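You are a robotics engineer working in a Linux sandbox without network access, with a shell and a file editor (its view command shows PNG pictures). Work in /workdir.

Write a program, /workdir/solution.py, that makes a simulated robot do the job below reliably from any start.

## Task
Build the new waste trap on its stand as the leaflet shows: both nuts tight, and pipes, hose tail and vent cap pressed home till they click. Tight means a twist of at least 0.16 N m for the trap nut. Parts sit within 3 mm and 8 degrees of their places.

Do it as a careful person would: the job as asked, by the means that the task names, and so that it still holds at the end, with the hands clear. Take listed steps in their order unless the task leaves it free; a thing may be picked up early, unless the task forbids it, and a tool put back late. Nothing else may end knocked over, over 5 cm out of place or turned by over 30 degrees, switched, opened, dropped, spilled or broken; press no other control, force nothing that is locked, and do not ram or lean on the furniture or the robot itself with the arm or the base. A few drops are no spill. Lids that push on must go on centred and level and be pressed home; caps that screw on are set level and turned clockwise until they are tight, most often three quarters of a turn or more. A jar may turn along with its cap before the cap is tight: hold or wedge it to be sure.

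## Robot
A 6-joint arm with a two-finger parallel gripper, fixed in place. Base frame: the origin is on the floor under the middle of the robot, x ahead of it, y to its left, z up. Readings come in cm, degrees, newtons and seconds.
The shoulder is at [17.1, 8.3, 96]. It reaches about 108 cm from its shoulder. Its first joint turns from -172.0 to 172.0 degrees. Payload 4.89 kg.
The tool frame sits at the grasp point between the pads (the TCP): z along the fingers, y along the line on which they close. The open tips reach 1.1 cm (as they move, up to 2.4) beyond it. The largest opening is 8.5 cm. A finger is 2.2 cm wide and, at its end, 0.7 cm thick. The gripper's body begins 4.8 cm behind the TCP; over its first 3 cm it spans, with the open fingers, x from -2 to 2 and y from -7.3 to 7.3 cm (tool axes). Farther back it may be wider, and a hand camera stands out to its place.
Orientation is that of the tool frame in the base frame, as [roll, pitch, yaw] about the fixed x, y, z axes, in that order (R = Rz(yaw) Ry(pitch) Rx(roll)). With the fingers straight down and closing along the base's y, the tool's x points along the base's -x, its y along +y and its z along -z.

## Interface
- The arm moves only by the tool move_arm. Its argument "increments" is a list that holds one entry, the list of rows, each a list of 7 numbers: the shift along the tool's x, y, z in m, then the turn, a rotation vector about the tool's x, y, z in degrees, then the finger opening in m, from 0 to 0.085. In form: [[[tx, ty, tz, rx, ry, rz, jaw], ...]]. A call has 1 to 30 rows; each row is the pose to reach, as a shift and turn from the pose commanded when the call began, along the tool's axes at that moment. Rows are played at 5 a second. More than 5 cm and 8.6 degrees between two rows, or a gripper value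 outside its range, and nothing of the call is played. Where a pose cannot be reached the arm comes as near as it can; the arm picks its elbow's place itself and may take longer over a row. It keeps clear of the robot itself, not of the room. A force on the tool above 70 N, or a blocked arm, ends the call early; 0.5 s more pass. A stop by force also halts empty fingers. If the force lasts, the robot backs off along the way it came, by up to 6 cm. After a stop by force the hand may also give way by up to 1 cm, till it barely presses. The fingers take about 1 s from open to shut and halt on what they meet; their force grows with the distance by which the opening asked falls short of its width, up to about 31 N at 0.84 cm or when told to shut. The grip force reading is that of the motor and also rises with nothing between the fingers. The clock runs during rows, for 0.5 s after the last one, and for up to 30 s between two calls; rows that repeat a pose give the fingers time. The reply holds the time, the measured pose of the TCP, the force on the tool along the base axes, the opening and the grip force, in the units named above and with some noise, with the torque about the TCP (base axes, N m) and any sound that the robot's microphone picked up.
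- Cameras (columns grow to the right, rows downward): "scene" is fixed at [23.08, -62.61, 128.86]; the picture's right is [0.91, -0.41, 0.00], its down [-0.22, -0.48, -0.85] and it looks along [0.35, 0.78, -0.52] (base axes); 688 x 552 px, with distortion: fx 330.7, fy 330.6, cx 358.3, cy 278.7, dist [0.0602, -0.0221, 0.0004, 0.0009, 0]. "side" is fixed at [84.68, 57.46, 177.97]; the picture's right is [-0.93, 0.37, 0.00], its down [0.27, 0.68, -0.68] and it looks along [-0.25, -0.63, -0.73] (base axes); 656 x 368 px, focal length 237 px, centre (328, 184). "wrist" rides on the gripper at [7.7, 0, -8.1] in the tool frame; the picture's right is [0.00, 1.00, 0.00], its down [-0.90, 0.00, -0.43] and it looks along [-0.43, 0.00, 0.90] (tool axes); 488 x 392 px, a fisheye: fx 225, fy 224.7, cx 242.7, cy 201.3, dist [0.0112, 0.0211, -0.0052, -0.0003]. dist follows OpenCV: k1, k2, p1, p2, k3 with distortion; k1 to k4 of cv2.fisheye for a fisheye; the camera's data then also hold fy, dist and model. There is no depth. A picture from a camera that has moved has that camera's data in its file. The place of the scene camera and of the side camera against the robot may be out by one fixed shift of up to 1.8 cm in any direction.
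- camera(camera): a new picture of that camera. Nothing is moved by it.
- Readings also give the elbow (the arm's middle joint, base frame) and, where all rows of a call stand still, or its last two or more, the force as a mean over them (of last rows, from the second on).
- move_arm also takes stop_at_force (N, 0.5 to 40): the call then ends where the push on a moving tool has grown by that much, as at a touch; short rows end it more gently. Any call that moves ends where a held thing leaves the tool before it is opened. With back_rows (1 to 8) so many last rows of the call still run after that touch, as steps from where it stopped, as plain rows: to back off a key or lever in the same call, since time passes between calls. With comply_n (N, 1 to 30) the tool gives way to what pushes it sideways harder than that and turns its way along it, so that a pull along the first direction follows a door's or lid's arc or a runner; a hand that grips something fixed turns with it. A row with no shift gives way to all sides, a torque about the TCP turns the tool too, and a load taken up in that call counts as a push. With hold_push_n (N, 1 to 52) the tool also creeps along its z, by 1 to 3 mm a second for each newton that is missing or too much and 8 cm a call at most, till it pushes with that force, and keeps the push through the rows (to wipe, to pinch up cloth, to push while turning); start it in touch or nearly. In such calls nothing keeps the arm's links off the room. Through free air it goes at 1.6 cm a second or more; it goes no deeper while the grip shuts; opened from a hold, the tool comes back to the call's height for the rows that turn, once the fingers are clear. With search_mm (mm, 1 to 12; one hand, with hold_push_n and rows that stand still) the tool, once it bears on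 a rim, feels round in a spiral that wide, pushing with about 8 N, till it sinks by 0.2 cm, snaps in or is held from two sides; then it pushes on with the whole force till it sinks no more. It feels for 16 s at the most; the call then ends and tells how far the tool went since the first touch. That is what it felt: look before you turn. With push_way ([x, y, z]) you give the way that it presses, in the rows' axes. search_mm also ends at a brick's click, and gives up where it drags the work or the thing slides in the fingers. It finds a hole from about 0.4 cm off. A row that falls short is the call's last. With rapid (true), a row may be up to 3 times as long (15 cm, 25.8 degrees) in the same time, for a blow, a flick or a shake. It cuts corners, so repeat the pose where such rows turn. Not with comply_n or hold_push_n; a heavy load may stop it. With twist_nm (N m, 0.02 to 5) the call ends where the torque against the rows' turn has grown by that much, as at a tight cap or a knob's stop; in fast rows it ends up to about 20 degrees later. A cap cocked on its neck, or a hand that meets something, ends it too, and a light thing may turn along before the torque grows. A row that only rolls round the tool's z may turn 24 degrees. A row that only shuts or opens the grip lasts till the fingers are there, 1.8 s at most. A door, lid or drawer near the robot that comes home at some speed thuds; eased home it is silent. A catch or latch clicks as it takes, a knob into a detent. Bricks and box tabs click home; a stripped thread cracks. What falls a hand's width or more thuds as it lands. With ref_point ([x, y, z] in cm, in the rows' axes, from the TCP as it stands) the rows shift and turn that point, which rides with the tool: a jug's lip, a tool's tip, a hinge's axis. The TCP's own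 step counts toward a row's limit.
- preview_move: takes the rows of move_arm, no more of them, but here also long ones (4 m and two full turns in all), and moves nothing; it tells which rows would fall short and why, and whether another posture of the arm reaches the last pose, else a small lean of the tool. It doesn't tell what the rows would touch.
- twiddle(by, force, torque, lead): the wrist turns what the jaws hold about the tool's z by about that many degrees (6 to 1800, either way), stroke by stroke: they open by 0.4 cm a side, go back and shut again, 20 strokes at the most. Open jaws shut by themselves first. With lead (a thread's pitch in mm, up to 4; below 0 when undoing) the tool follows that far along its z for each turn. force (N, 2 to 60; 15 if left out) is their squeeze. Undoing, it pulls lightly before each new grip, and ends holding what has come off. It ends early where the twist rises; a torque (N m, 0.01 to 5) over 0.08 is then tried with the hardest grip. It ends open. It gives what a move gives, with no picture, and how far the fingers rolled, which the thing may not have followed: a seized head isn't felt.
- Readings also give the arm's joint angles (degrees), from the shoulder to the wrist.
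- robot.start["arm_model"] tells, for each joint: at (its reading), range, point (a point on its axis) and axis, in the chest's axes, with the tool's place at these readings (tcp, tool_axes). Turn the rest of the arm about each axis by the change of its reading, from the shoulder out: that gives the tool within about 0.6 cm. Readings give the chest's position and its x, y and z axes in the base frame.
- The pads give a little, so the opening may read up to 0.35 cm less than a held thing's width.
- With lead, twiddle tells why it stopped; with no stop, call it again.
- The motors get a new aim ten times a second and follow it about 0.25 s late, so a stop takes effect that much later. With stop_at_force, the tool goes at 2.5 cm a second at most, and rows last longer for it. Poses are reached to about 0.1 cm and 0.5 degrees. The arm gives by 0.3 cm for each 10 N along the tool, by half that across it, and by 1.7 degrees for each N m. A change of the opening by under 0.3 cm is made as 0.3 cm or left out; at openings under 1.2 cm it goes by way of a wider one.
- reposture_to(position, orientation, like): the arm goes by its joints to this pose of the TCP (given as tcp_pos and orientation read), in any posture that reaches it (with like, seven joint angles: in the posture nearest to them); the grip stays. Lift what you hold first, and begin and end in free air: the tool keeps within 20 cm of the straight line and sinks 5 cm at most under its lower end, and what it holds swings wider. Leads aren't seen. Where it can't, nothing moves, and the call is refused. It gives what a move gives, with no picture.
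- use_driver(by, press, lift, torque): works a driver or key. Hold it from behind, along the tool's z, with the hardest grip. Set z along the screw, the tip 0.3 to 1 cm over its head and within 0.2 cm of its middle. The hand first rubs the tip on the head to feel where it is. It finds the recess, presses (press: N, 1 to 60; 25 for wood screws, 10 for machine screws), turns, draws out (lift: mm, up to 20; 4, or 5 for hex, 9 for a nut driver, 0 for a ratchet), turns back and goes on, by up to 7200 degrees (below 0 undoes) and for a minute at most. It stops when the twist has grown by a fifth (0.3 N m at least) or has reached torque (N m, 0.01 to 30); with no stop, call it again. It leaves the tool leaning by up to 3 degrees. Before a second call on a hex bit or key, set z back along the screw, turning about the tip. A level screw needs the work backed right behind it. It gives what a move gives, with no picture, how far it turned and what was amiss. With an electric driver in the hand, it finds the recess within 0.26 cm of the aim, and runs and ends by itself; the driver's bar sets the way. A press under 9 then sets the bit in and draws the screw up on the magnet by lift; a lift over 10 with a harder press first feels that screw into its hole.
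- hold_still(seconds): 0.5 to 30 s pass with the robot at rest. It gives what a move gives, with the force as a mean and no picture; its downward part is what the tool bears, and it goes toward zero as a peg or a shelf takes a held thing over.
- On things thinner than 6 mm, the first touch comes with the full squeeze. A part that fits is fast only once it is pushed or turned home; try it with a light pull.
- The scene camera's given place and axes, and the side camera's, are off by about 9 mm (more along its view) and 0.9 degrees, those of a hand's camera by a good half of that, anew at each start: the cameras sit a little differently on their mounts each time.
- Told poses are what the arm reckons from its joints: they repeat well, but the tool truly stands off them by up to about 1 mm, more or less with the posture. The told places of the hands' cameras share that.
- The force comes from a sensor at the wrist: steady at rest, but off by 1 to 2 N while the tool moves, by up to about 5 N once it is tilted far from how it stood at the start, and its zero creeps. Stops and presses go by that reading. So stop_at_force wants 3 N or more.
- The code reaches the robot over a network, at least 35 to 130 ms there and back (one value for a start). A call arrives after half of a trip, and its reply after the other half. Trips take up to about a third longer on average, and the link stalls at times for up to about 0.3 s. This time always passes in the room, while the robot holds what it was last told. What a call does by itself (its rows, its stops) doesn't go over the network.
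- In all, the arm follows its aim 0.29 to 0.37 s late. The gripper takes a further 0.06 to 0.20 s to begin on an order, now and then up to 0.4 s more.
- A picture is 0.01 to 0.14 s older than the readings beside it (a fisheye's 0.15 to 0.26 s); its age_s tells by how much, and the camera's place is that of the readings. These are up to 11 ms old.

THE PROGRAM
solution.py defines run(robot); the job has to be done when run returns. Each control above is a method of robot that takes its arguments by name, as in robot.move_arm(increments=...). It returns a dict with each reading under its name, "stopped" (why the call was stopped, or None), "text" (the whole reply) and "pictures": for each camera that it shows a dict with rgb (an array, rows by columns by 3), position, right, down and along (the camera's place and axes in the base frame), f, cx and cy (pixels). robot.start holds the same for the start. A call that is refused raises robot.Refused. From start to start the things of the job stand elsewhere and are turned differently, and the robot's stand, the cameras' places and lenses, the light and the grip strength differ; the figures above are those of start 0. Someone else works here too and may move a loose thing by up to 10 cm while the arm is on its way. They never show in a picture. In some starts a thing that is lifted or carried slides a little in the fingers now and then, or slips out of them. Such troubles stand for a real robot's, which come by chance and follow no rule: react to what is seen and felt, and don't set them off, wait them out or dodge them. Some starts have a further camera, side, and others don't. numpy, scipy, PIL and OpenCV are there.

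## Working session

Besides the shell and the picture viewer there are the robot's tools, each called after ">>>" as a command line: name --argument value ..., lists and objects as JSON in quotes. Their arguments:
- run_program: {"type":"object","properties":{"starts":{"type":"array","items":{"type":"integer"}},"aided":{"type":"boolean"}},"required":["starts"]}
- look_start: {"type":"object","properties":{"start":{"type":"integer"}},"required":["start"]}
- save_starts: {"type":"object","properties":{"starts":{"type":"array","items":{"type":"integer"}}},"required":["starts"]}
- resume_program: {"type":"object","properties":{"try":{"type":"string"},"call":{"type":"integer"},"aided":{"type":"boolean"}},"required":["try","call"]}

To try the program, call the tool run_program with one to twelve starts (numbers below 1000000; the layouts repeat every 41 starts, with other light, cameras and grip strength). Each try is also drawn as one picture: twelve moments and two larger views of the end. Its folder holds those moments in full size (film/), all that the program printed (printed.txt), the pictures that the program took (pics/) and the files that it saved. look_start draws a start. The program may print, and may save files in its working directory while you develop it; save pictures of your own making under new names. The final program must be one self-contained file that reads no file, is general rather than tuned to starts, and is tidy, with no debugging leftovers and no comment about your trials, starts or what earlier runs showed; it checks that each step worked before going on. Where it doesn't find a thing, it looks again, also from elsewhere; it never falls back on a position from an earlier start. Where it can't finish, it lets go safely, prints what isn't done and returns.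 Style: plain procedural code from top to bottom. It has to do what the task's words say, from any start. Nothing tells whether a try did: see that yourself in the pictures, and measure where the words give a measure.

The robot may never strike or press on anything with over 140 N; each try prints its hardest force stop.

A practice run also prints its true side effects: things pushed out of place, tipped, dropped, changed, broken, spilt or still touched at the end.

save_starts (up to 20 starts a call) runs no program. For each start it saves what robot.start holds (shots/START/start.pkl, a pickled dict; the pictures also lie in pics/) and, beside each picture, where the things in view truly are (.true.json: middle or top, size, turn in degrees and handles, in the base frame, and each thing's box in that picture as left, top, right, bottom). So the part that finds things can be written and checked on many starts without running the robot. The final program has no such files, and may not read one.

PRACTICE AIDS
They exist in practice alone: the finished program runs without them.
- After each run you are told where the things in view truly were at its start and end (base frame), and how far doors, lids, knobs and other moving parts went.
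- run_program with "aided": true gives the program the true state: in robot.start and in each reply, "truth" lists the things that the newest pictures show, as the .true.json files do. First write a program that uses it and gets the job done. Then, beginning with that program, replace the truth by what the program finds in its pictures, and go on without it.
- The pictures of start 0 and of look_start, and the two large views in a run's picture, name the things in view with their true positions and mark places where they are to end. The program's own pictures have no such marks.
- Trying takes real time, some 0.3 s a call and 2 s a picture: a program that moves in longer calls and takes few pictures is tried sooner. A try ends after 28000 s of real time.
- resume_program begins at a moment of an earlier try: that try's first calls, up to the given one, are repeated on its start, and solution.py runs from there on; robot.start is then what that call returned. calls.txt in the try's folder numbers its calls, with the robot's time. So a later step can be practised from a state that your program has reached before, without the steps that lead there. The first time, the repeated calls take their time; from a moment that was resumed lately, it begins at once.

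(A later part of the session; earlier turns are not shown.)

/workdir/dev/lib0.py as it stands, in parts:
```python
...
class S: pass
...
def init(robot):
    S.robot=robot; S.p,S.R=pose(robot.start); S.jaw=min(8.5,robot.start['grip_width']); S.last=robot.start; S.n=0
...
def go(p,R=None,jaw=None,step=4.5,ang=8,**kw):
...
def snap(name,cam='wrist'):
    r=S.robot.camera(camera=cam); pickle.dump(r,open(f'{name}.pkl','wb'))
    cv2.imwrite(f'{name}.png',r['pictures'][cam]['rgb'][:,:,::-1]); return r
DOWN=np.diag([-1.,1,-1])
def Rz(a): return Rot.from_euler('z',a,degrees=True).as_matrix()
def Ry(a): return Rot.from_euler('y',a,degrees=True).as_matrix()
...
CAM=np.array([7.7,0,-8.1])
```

>>> run_program --starts '[1]' --aided true

```text
start 1: the program ran to its end; ended at 27 s after 26 calls; force stops 0; side effects: none; picture: runs/005_start1/film.png
truly, at the start (base frame, cm): red seal middle [58.1, 15.6, 76.5], turned -90.0 degrees; red seal middle [58.1, 6.4, 76.5], turned -90.0 degrees; waste gasket middle [58.1, 34.5, 76.5], turned -90.0 degrees; waste bowl middle [59.7, 45.6, 77.4], turned -142.0 degrees; basket strainer middle [54.4, 23.7, 77.0], turned -9.0 degrees; blue check valve middle [64.9, 10.0, 76.4], turned -64.0 degrees; yellow vent float middle [74.3, -20.0, 76.3], turned -70.0 degrees; trap nut middle [83.4, 43.3, 75.8], turned -169.0 degrees; trap nut middle [82.4, -18.2, 76.1], turned -67.0 degrees; inlet pipe middle [72.5, 27.4, 76.8], turned -108.0 degrees; hose tail middle [67.4, -12.4, 76.5], turned 25.0 degrees; outlet tee middle [67.3, -5.2, 77.1], turned 7.0 degrees; vent cap middle [65.0, -24.7, 76.6], turned -171.0 degrees; trap bend stand middle [73.1, 11.0, 80.6], turned -90.0 degrees; teal work board middle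 [67.6, 11.0, 76.2], turned -90.0 degrees; waste trap leaflet middle [97.6, 14.1, 87.3], turned -85.0 degrees
truly, at the end (base frame, cm): red seal middle [58.1, 15.6, 76.5], turned -90.0 degrees; red seal middle [58.1, 6.4, 76.5], turned -90.0 degrees; waste gasket middle [58.1, 34.5, 76.5], turned -90.0 degrees; waste bowl middle [59.7, 45.6, 77.4], turned -142.0 degrees; basket strainer middle [54.4, 23.7, 77.0], turned -9.0 degrees; blue check valve middle [64.9, 10.0, 76.4], turned -64.0 degrees; yellow vent float middle [74.3, -20.0, 76.3], turned -70.0 degrees; trap nut middle [83.4, 43.3, 75.8], turned -169.0 degrees; trap nut middle [82.4, -18.2, 76.1], turned -67.0 degrees; inlet pipe middle [72.5, 27.4, 76.8], turned -108.0 degrees; hose tail middle [67.4, -12.4, 76.5], turned 25.0 degrees; outlet tee middle [67.3, -5.2, 77.1], turned 7.0 degrees; vent cap middle [65.0, -24.7, 76.6], turned -171.0 degrees; waste trap leaflet middle [97.6, 14.1, 87.3], turned -85.0 degrees; trap bend stand middle [73.1, 11.0, 80.6], turned -90.0 degrees; teal work board middle [67.6, 11.0, 76.2], turned -90.0 degrees
': 'yellow vent float', 'centre': [74.3, -20.0, 76.3], 'size': [2.0, 2.0, 2.4], 'yaw': -70.0, 'tilt': 0, 'foot_top_z': [75.1, 77.5]}
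{'name': 'trap nut', 'centre': [83.4, 43.3, 75.8], 'size': [5.7, 5.7, 2.1], 'yaw': -169.0, 'tilt': 16, 'foot_top_z': [73.9, 77.7]}
{'name': 'trap nut', 'centre': [82.4, -18.2, 76.1], 'size': [5.7, 5.7, 2.1], 'yaw': -67.0, 'tilt': 23, 'foot_top_z': [73.6, 78.5]}
{'name': 'inlet pipe', 'centre': [72.5, 27.4, 76.8], 'size': [9.9, 5.2, 8.6], 'yaw': -108.0, 'tilt': 85, 'foot_top_z': [72.9, 80.8]}
{'name': 'hose tail', 'centre': [67.4, -12.4, 76.5], 'size': [2.9, 2.9, 5.0], 'yaw': 25.0, 'tilt': 90, 'foot_top_z': [75.1, 78.0]}
{'name': 'outlet tee', 'centre': [67.3, -5.2, 77.1], 'size': [7.3, 4.2, 10.6], 'yaw': 7.0, 'tilt': 90, 'foot_top_z': [74.9, 79.4]}
{'name': 'vent cap', 'centre': [65.0, -24.7, 76.6], 'size': [3.5, 3.5, 3.1], 'yaw': -171.0, 'tilt': 0, 'foot_top_z': [75.1, 78.2]}
{'name': 'trap bend stand', 'centre': [73.1, 11.0, 80.6], 'size': [21.0, 12.0, 11.0], 'yaw': -90.0, 'tilt': 0, 'foot_top_z': [75.1, 86.1]}
{'name': 'teal work board', 'centre': [67.6, 11.0, 76.2], 'size': [84.0, 29.6, 4.5], 'yaw': -90.0, 'tilt': 0, 'foot_top_z': [74.0, 78.5]}
{'name': 'waste trap leaflet', 'centre': [97.6, 14.1, 87.3], 'size': [42.0, 19.3, 26.5], 'yaw': -85.0, 'tilt': 0, 'foot_top_z': [74.0, 100.5]}
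time: 2.1
tcp_pos: [82.62, 12.79, 102.97]
orientation: [179.7, 27.7, -175.1]
wrist_force: [-0.1, 0.7, 0.3]
wrist_torque: [-0.08, -0.01, -0.06]
grip_width: 8.52
finger_force: 0.1
joint angles: [-1.5, 27.5, 0.0, 83.4, 138.4, 86.7, -5.6]
elbow: [25.6, 0.19, 133.7]
joints allow a turn about the tool's z of: [180.0, -170.0]
chest position: [0.02, -0.0, 96.0]
chest axes: [[1.0, 0.0001, 0.0], [-0.0001, 1.0, 0.0], [0.0, 0.0, 1.0]]
dict_keys(['stopped', 'text', 'time', 'tcp_pos', 'orientation', 'wrist_force', 'wrist_torque', 'grip_width', 'finger_force', 'joint angles', 'elbow', "joints allow a turn about the tool's z of", 'chest position', 'chest axes', 'truth', 'pictures']) dict_keys([])
taken
[97.63, 29.12, 98.17] [-0.3, 1.1, -0.4]
[98.56, 19.19, 98.18] [-0.1, 0.4, -0.2]
[99.4, 9.18, 98.18] [-0.2, 0.7, -0.2]
[100.34, -0.75, 98.14] [0.0, 0.9, -0.2]
[92.33, 28.68, 90.99] [-0.3, 0.7, 0.0]
[93.14, 18.69, 90.98] [0.3, 0.7, -0.1]
[94.05, 8.71, 90.96] [-0.1, 0.9, -0.1]
[94.9, -1.21, 90.94] [-0.1, 1.3, 0.0]
[87.52, 28.26, 84.6] [0.0, 1.1, -0.1]
[88.38, 18.26, 84.6] [0.1, 1.0, 0.3]
[89.28, 8.3, 84.58] [0.0, 0.9, -0.1]
[90.18, -1.62, 84.59] [0.0, 1.2, 0.2]
```

```bash
cd /workdir; ls . runs/005_start1 runs/005_start1/*/; cat runs/005_start1/calls.txt | head
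```

```text
.:
dev
pics
runs
shots
solution.py
start0

runs/005_start1:
calls.txt
film
film.png
lf_0.pkl
lf_0.png
lf_1.pkl
lf_1.png
lf_10.pkl
lf_10.png
lf_11.pkl
lf_11.png
lf_2.pkl
lf_2.png
lf_3.pkl
lf_3.png
lf_4.pkl
lf_4.png
lf_5.pkl
lf_5.png
lf_6.pkl
lf_6.png
lf_7.pkl
lf_7.png
lf_8.pkl
lf_8.png
lf_9.pkl
lf_9.png
lf_all.pkl
lf_all.png
pics
printed.txt
solution.py

runs/005_start1/film/:
00_0s.png
01_0s.png
02_6s.png
03_6s.png
04_13s.png
05_13s.png
06_19s.png
07_19s.png
08_25s.png
09_25s.png
10_27s.png
11_27s.png

runs/005_start1/pics/:
000_scene.json
000_scene.png
000_side.json
000_side.png
000_wrist.json
000_wrist.png
002_wrist.json
002_wrist.png
004_wrist.json
004_wrist.png
007_wrist.json
007_wrist.png
009_wrist.json
009_wrist.png
011_wrist.json
011_wrist.png
014_wrist.json
014_wrist.png
016_wrist.json
016_wrist.png
018_wrist.json
018_wrist.png
021_wrist.json
021_wrist.png
023_wrist.json
023_wrist.png
025_wrist.json
025_wrist.png
028_wrist.json
028_wrist.png
030_wrist.json
030_wrist.png
1 2.1 s move_arm
2 2.2 s camera
3 4.4 s move_arm
4 4.6 s camera
5 6.2 s move_arm
6 6.3 s camera
7 7.9 s move_arm
8 8.0 s camera
9 9.6 s move_arm
10 9.7 s camera
```

View /workdir/runs/005_start1/film.png

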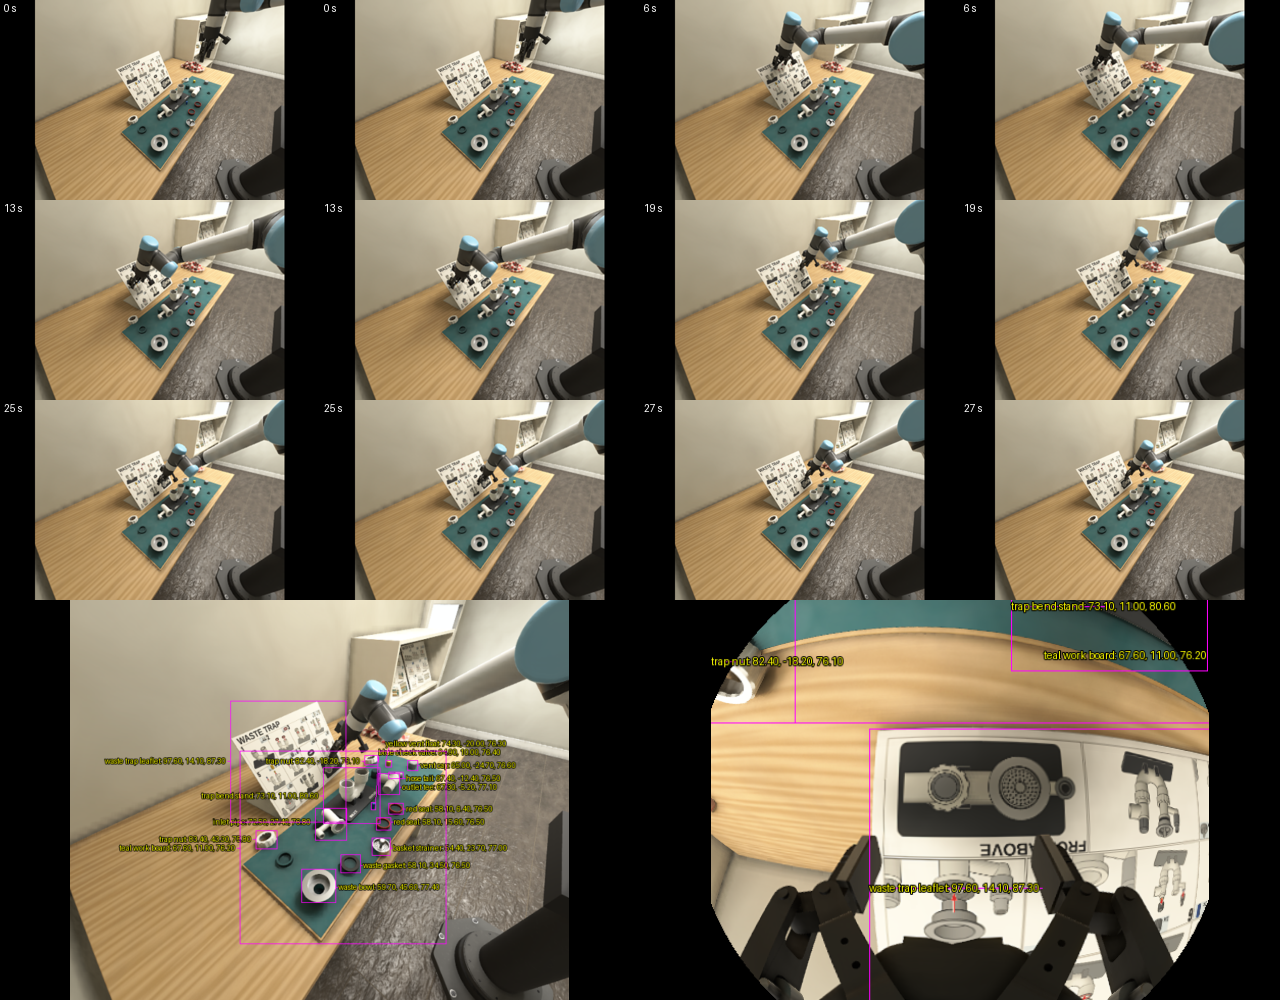

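```bash
cd /workdir; cat > dev/cam.py <<'E'
import numpy as np, cv2, pickle
def axes(p): return np.array([p['right'],p['down'],p['along']],float)
def project(p,X):
    X=np.asarray(X,float); q=(X-np.array(p['position']))@axes(p).T
    d=p.get('dist'); fy=p.get('fy',p['f'])
    if p.get('model')=='fisheye':
        r=np.hypot(q[...,0],q[...,1])+1e-12; th=np.arctan2(r,q[...,2]); t2=th*th
        td=th*(1+t2*(d[0]+t2*(d[1]+t2*(d[2]+t2*d[3])))); x=q[...,0]/r*td; y=q[...,1]/r*td
    else:
        x=q[...,0]/q[...,2]; y=q[...,1]/q[...,2]
        if d is not None:
            r2=x*x+y*y; k=1+r2*(d[0]+r2*(d[1]+r2*d[4]))
            x,y=x*k+2*d[2]*x*y+d[3]*(r2+2*x*x), y*k+d[2]*(r2+2*y*y)+2*d[3]*x*y
    return np.stack([p['cx']+p['f']*x,p['cy']+fy*y],-1)
def rect(p,o,u,v,w,h,s):
    a,b=np.meshgrid((np.arange(int(w*s))/s-w/2),(np.arange(int(h*s))/s-h/2))
    X=np.array(o)+a[...,None]*u+b[...,None]*v
    m=project(p,X).astype(np.float32)
    return cv2.remap(p['rgb'],m[...,0],m[...,1],cv2.INTER_CUBIC)
def load(f,cam='wrist'): return pickle.load(open(f,'rb'))['pictures'][cam]
def save(f,im): cv2.imwrite(f,im[:,:,::-1] if im.ndim==3 else im)
E
cat > dev/t1.py <<'E'
import sys; sys.path.insert(0,'dev')
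from cam import *; from lib0 import Rz
c=np.array([97.6,14.1,87.3])
n=Rz(5)@np.array([-0.8,0,0.6]); u=Rz(5)@np.array([0.6,0,0.8]); v=Rz(5)@np.array([0,1.,0])
p=load('runs/005_start1/lf_all.pkl'); save('pics/a.png',rect(p,c,-v,-u,48,38,22))
k=0;ims=[]
for a in (6,-3,-11):
    row=[]
    for b in (15,5,-5,-15):
        p=load(f'runs/005_start1/lf_{k}.pkl'); k+=1
        row.append(rect(p,c+u*(a-3)+v*b,-v,-u,20,16,36))
    ims.append(row)
for i in range(3):
    save(f'pics/r{i}.png',np.vstack([np.hstack(ims[i][:2]),np.hstack(ims[i][2:])]))
E
python3 dev/t1.py
```

```text
(no output)
```

View /workdir/pics/a.png

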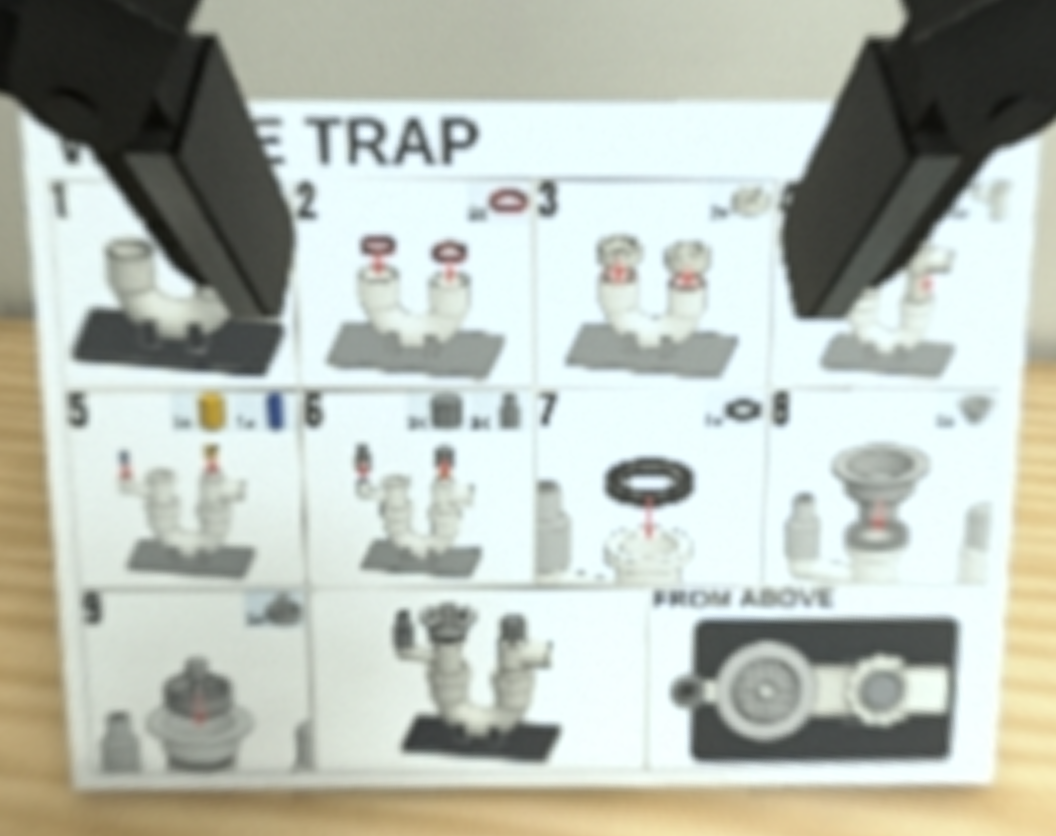

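View /workdir/pics/r0.png

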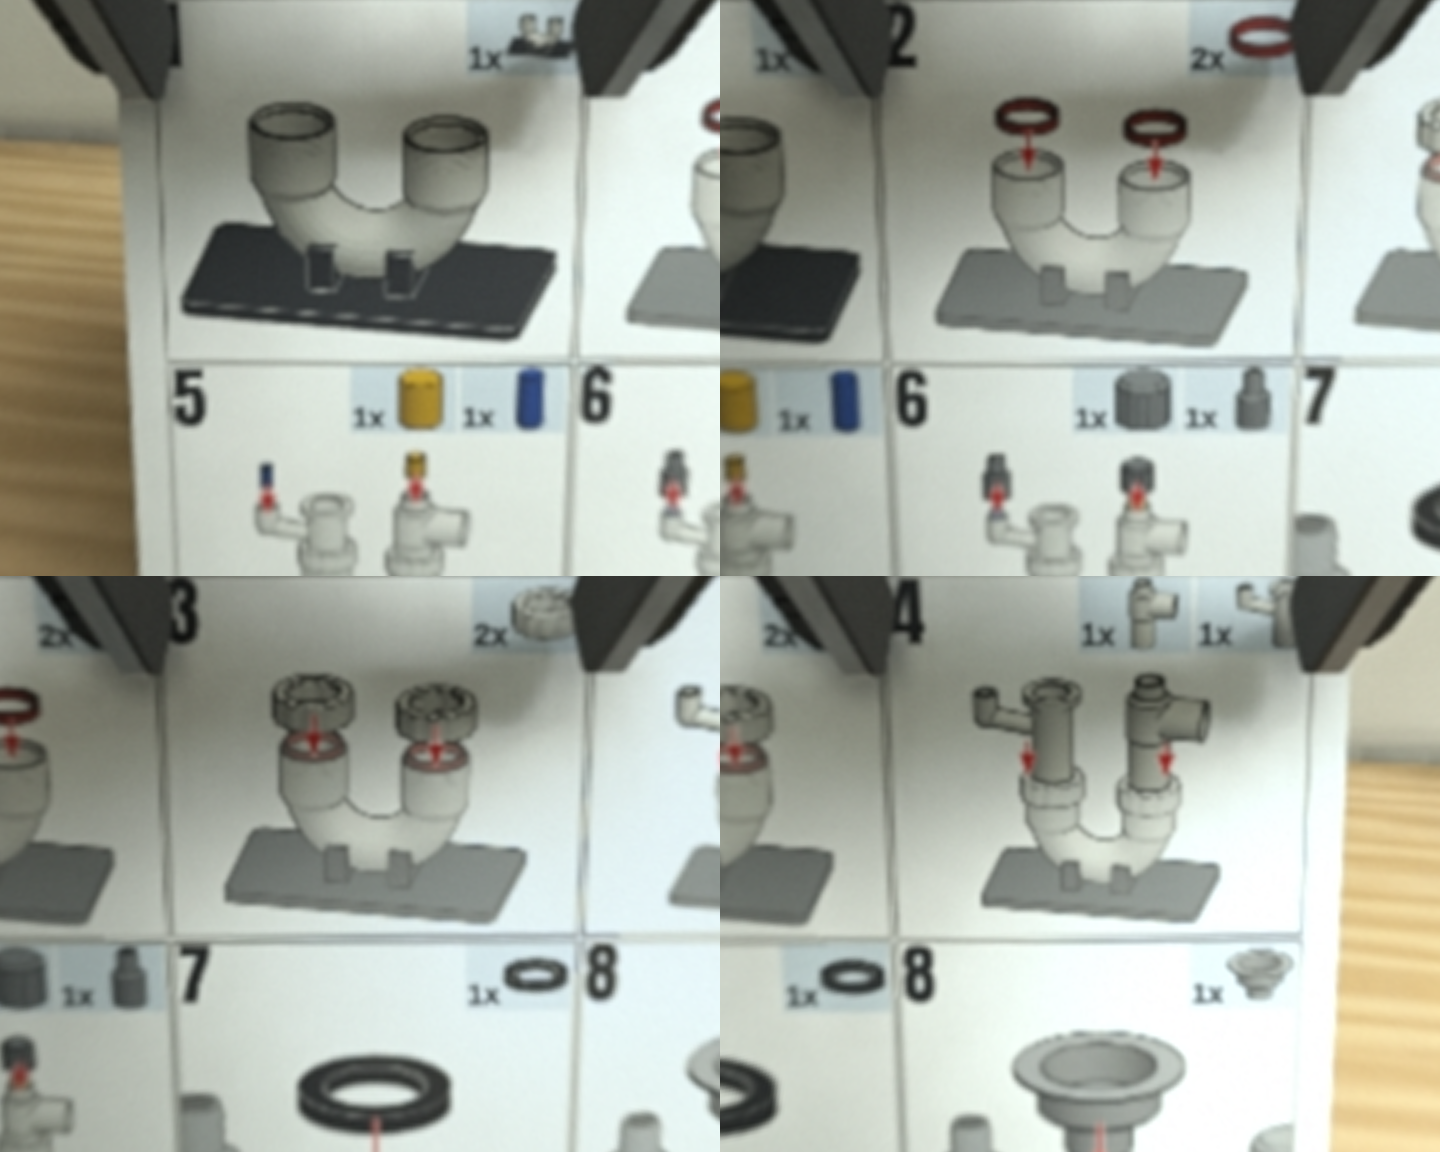

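View /workdir/pics/r1.png

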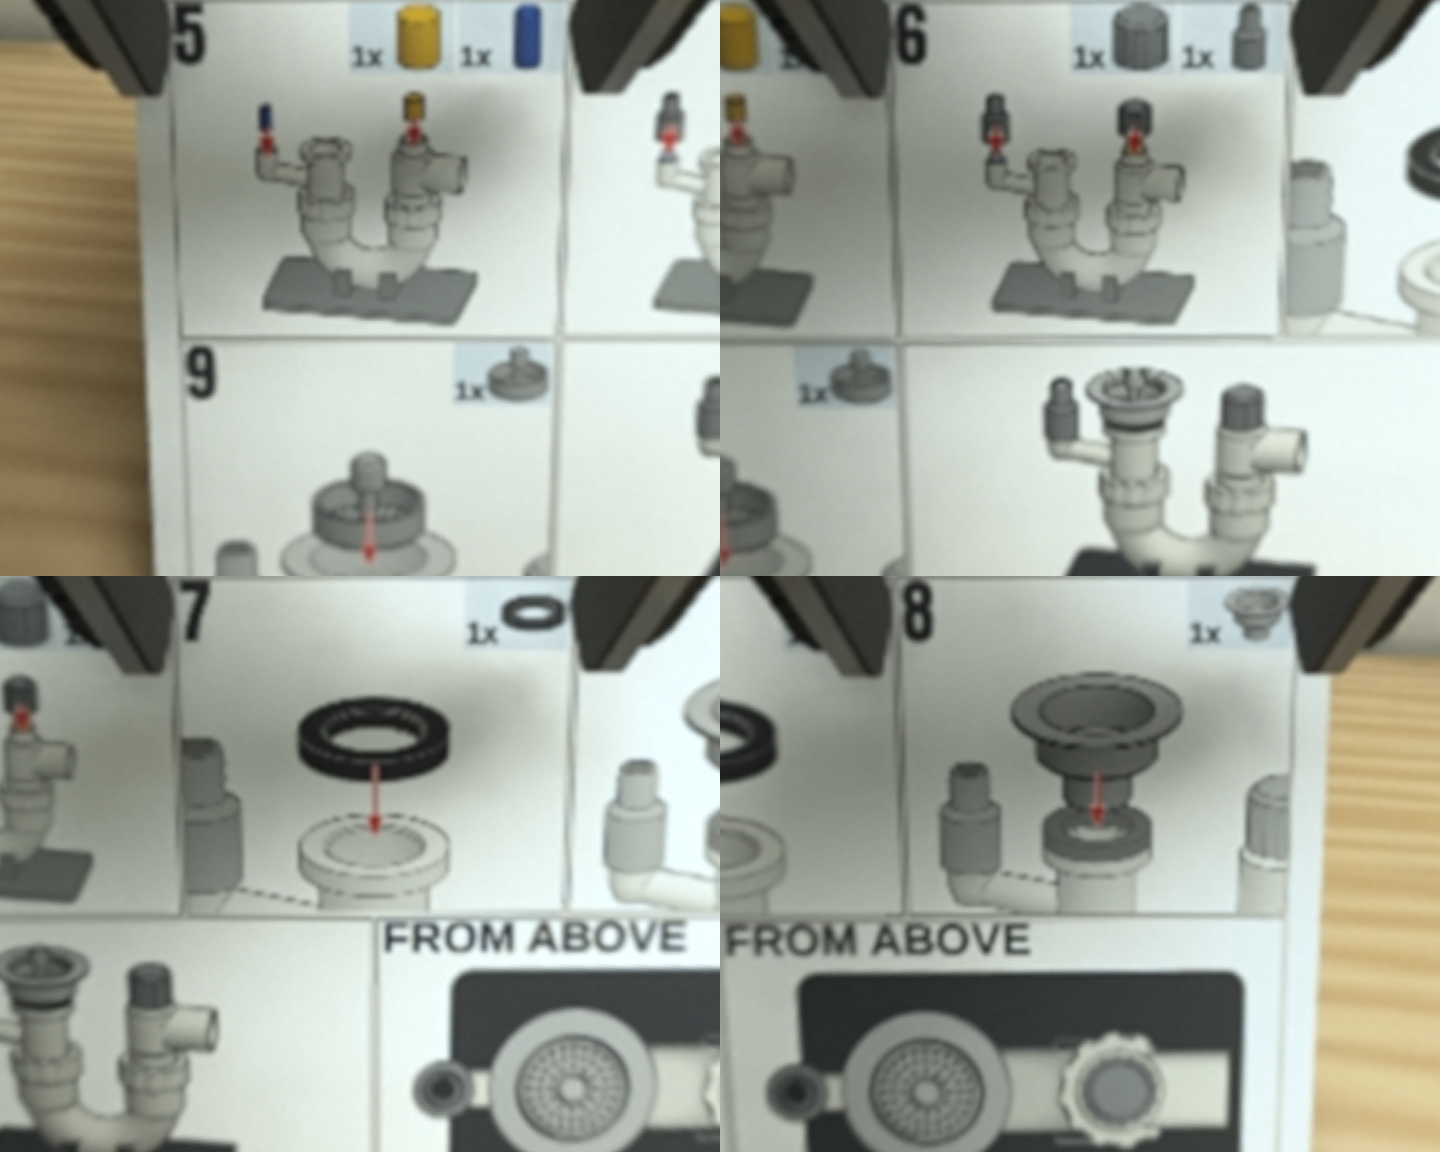

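View /workdir/pics/r2.png

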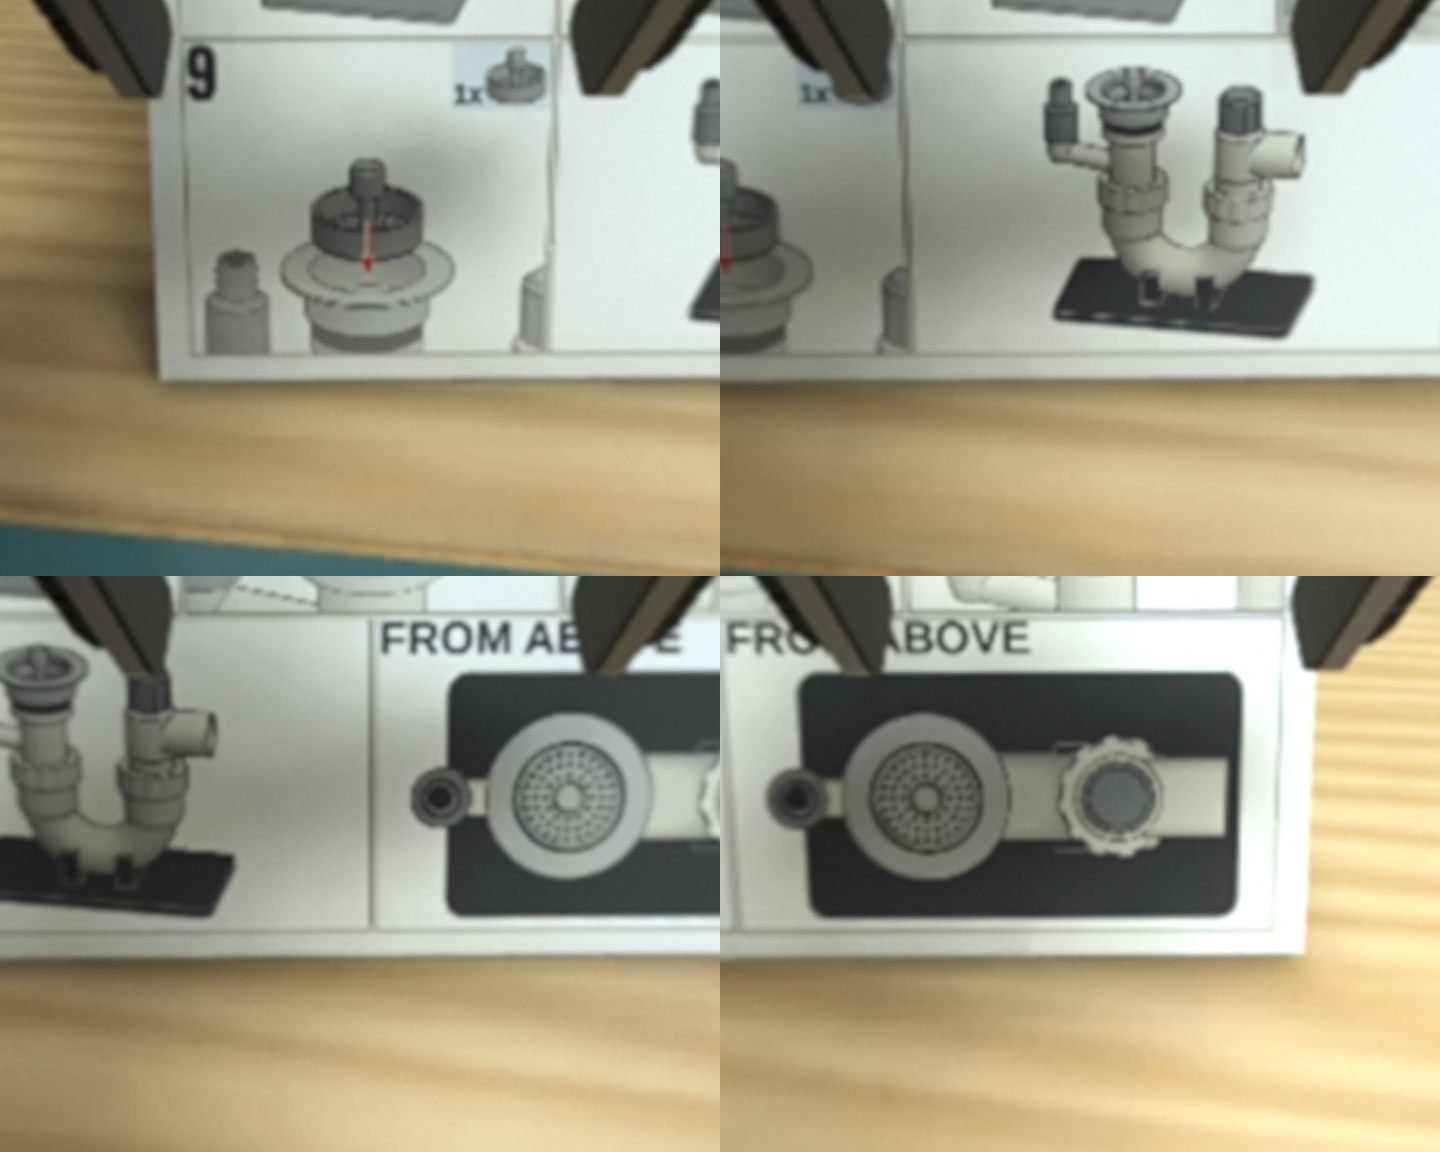

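```bash
cd /workdir; cat > dev/body.py <<'E'
def run(robot):
    init(robot)
    th=robot.start['truth']
    seals=sorted([t['centre'] for t in th if t['name']=='red seal'])
    bx,by=seals[0][0]+9.5,(seals[0][1]+seals[1][1])/2
    R=Ry(25.5)@DOWN
    for k,dy in enumerate((-30,-15,0,15,30)):
        r=go(np.array([bx,by+dy,108])-R@CAM,R); snap(f'top_{k}')
    for k,t in enumerate(sorted(th,key=lambda t:-t['centre'][1])):
        c=np.array(t['centre'])
        go([S.p[0],S.p[1],95],DOWN); go([c[0]-2,c[1],95],DOWN)
        r=go([c[0]-2,c[1],83.5],DOWN,stop_at_force=5); snap(f'p_{k}'); print(k,t,r['tcp_pos'])
    go([S.p[0],S.p[1],95],DOWN)
    for k,dy in enumerate((-5,5)):
        go([bx+4,by+dy,95],DOWN); go([bx+4,by+dy,89],DOWN); snap(f's_{k}')
    R=Ry(-35)@DOWN
    go([bx-5,by,92],R); snap('s_2')
    go([bx-8,by,85],R); snap('s_3')
E
cat dev/lib0.py dev/body.py > solution.py; for s in 0 2 3 4 5 6 7 8 10 11 12; do python3 -c "
import cv2;im=cv2.imread('shots/$s/pics/000_wrist.png',0);print($s,cv2.Laplacian(cv2.GaussianBlur(im,(0,0),0.7),cv2.CV_32F).var(),im.mean())"; done
```

```text
0 169.88426 129.49856243726998
2 124.336494 124.40993016058883
3 97.86561 125.0621549849448
4 224.21004 141.7233763382402
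5 149.13057 111.40461901973904
6 111.190636 134.97806540649046
7 74.81553 121.65658456005353
8 98.75331 111.31688587320174
10 90.56166 147.46285337905655
11 131.04298 141.732393777183
12 111.57287 112.30555265138842
```

>>> run_program --starts '[0]' --aided true

```text
start 0: the program ran to its end; ended at 138 s after 73 calls; force stops 0; side effects: none; picture: runs/006_start0/film.png
truly, at the start (base frame, cm): red seal middle [58.1, 5.6, 76.5], turned -90.0 degrees; red seal middle [58.1, -3.6, 76.5], turned -90.0 degrees; waste gasket middle [58.1, 24.5, 76.5], turned -90.0 degrees; waste bowl middle [86.7, 32.0, 76.5], turned 82.0 degrees; basket strainer middle [67.6, 36.5, 77.0], turned 170.0 degrees; blue check valve middle [81.0, -38.6, 76.4], turned -13.0 degrees; yellow vent float middle [80.6, -15.4, 76.3], turned -79.0 degrees; trap nut middle [56.1, 15.9, 76.1], turned 111.0 degrees; trap nut middle [56.0, -14.2, 76.1], turned -112.0 degrees; inlet pipe middle [70.6, 21.1, 76.8], turned 178.0 degrees; hose tail middle [68.2, -12.4, 76.5], turned -4.0 degrees; outlet tee middle [57.1, -32.5, 77.1], turned -127.0 degrees; vent cap middle [53.9, -23.1, 76.6], turned 174.0 degrees
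truly, at the end (base frame, cm): red seal middle [58.1, 5.6, 76.5], turned -90.0 degrees; red seal middle [58.1, -3.6, 76.5], turned -90.0 degrees; waste gasket middle [58.1, 24.5, 76.5], turned -90.0 degrees; waste bowl middle [86.7, 32.0, 76.5], turned 82.0 degrees; basket strainer middle [67.6, 36.5, 77.0], turned 170.0 degrees; blue check valve middle [81.0, -38.6, 76.4], turned -13.0 degrees; yellow vent float middle [80.6, -15.4, 76.3], turned -79.0 degrees; trap nut middle [56.1, 15.9, 76.1], turned 111.0 degrees; trap nut middle [56.0, -14.2, 76.1], turned -112.0 degrees; inlet pipe middle [70.6, 21.1, 76.8], turned 178.0 degrees; hose tail middle [68.2, -12.4, 76.5], turned -4.0 degrees; outlet tee middle [57.1, -32.5, 77.1], turned -127.0 degrees; vent cap middle [53.9, -23.1, 76.6], turned 174.0 degrees; teal work board middle [67.6, 1.0, 76.2], turned -90.0 degrees; trap bend stand middle [73.1, 1.0, 80.6], turned -90.0 degrees; waste trap leaflet middle [95.6, -4.5, 87.3], turned -88.0 degrees
0 {'name': 'basket strainer', 'centre': [67.6, 36.5, 77.0], 'size': [5.1, 5.1, 3.8], 'yaw': 170.0, 'tilt': 0, 'foot_top_z': [75.1, 78.9]} [65.59, 36.48, 83.46]
1 {'name': 'waste bowl', 'centre': [86.7, 32.0, 76.5], 'size': [8.0, 8.0, 4.6], 'yaw': 82.0, 'tilt': 59, 'foot_top_z': [71.1, 81.9]} [84.7, 31.97, 83.48]
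2 {'name': 'waste gasket', 'centre': [58.1, 24.5, 76.5], 'size': [5.2, 5.2, 0.8], 'yaw': -90.0, 'tilt': 0, 'foot_top_z': [76.1, 76.9]} [56.13, 24.45, 83.51]
3 {'name': 'inlet pipe', 'centre': [70.6, 21.1, 76.8], 'size': [9.9, 5.2, 8.6], 'yaw': 178.0, 'tilt': 85, 'foot_top_z': [72.9, 80.8]} [68.6, 21.07, 83.47]
4 {'name': 'trap nut', 'centre': [56.1, 15.9, 76.1], 'size': [5.7, 5.7, 2.1], 'yaw': 111.0, 'tilt': 0, 'foot_top_z': [75.1, 77.2]} [54.1, 15.88, 83.49]
5 {'name': 'red seal', 'centre': [58.1, 5.6, 76.5], 'size': [4.4, 4.4, 0.9], 'yaw': -90.0, 'tilt': 0, 'foot_top_z': [76.1, 77.0]} [56.07, 5.57, 83.51]
6 {'name': 'red seal', 'centre': [58.1, -3.6, 76.5], 'size': [4.4, 4.4, 0.9], 'yaw': -90.0, 'tilt': 0, 'foot_top_z': [76.1, 77.0]} [56.09, -3.61, 83.53]
7 {'name': 'hose tail', 'centre': [68.2, -12.4, 76.5], 'size': [2.9, 2.9, 5.0], 'yaw': -4.0, 'tilt': 90, 'foot_top_z': [75.1, 78.0]} [66.19, -12.43, 83.5]
8 {'name': 'trap nut', 'centre': [56.0, -14.2, 76.1], 'size': [5.7, 5.7, 2.1], 'yaw': -112.0, 'tilt': 0, 'foot_top_z': [75.1, 77.2]} [53.97, -14.22, 83.5]
9 {'name': 'yellow vent float', 'centre': [80.6, -15.4, 76.3], 'size': [2.0, 2.0, 2.4], 'yaw': -79.0, 'tilt': 0, 'foot_top_z': [75.1, 77.5]} [78.63, -15.44, 83.46]
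10 {'name': 'vent cap', 'centre': [53.9, -23.1, 76.6], 'size': [3.5, 3.5, 3.1], 'yaw': 174.0, 'tilt': 0, 'foot_top_z': [75.1, 78.2]} [51.91, -23.13, 83.5]
11 {'name': 'outlet tee', 'centre': [57.1, -32.5, 77.1], 'size': [7.3, 4.2, 10.6], 'yaw': -127.0, 'tilt': 90, 'foot_top_z': [74.9, 79.4]} [55.12, -32.55, 83.55]
12 {'name': 'blue check valve', 'centre': [81.0, -38.6, 76.4], 'size': [1.2, 1.2, 2.7], 'yaw': -13.0, 'tilt': 0, 'foot_top_z': [75.1, 77.8]} [78.97, -38.63, 83.52]
```

```bash
cd /workdir; cat > dev/mont.py <<'E'
import sys,cv2,numpy as np
# usage: mont.py out cols scale [crop x0,y0,x1,y1|-] files...
out,cols,sc,crop=sys.argv[1],int(sys.argv[2]),float(sys.argv[3]),sys.argv[4]
ims=[]
for f in sys.argv[5:]:
    im=cv2.imread(f)
    if im is None: continue
    if crop!='-':
        x0,y0,x1,y1=map(int,crop.split(',')); im=im[y0:y1,x0:x1]
    im=cv2.resize(im,None,fx=sc,fy=sc,interpolation=cv2.INTER_CUBIC if sc>1 else cv2.INTER_AREA)
    cv2.putText(im,f.split('/')[-1][:-4],(3,12),0,0.42,(0,255,255),1); ims.append(im)
h=max(i.shape[0] for i in ims); w=max(i.shape[1] for i in ims)
ims=[cv2.copyMakeBorder(i,0,h-i.shape[0],0,w-i.shape[1],0) for i in ims]
while len(ims)%cols: ims.append(np.zeros_like(ims[0]))
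cv2.imwrite(out,np.vstack([np.hstack(ims[i:i+cols]) for i in range(0,len(ims),cols)]))
E
R=runs/006_start0; python3 dev/mont.py pics/a.png 4 2.2 163,120,323,280 $R/p_{0..12}.png;  python3 dev/mont.py pics/b.png 3 1 - $R/top_{0..4}.png $R/s_{0..3}.png
```

```text
(no output)
```

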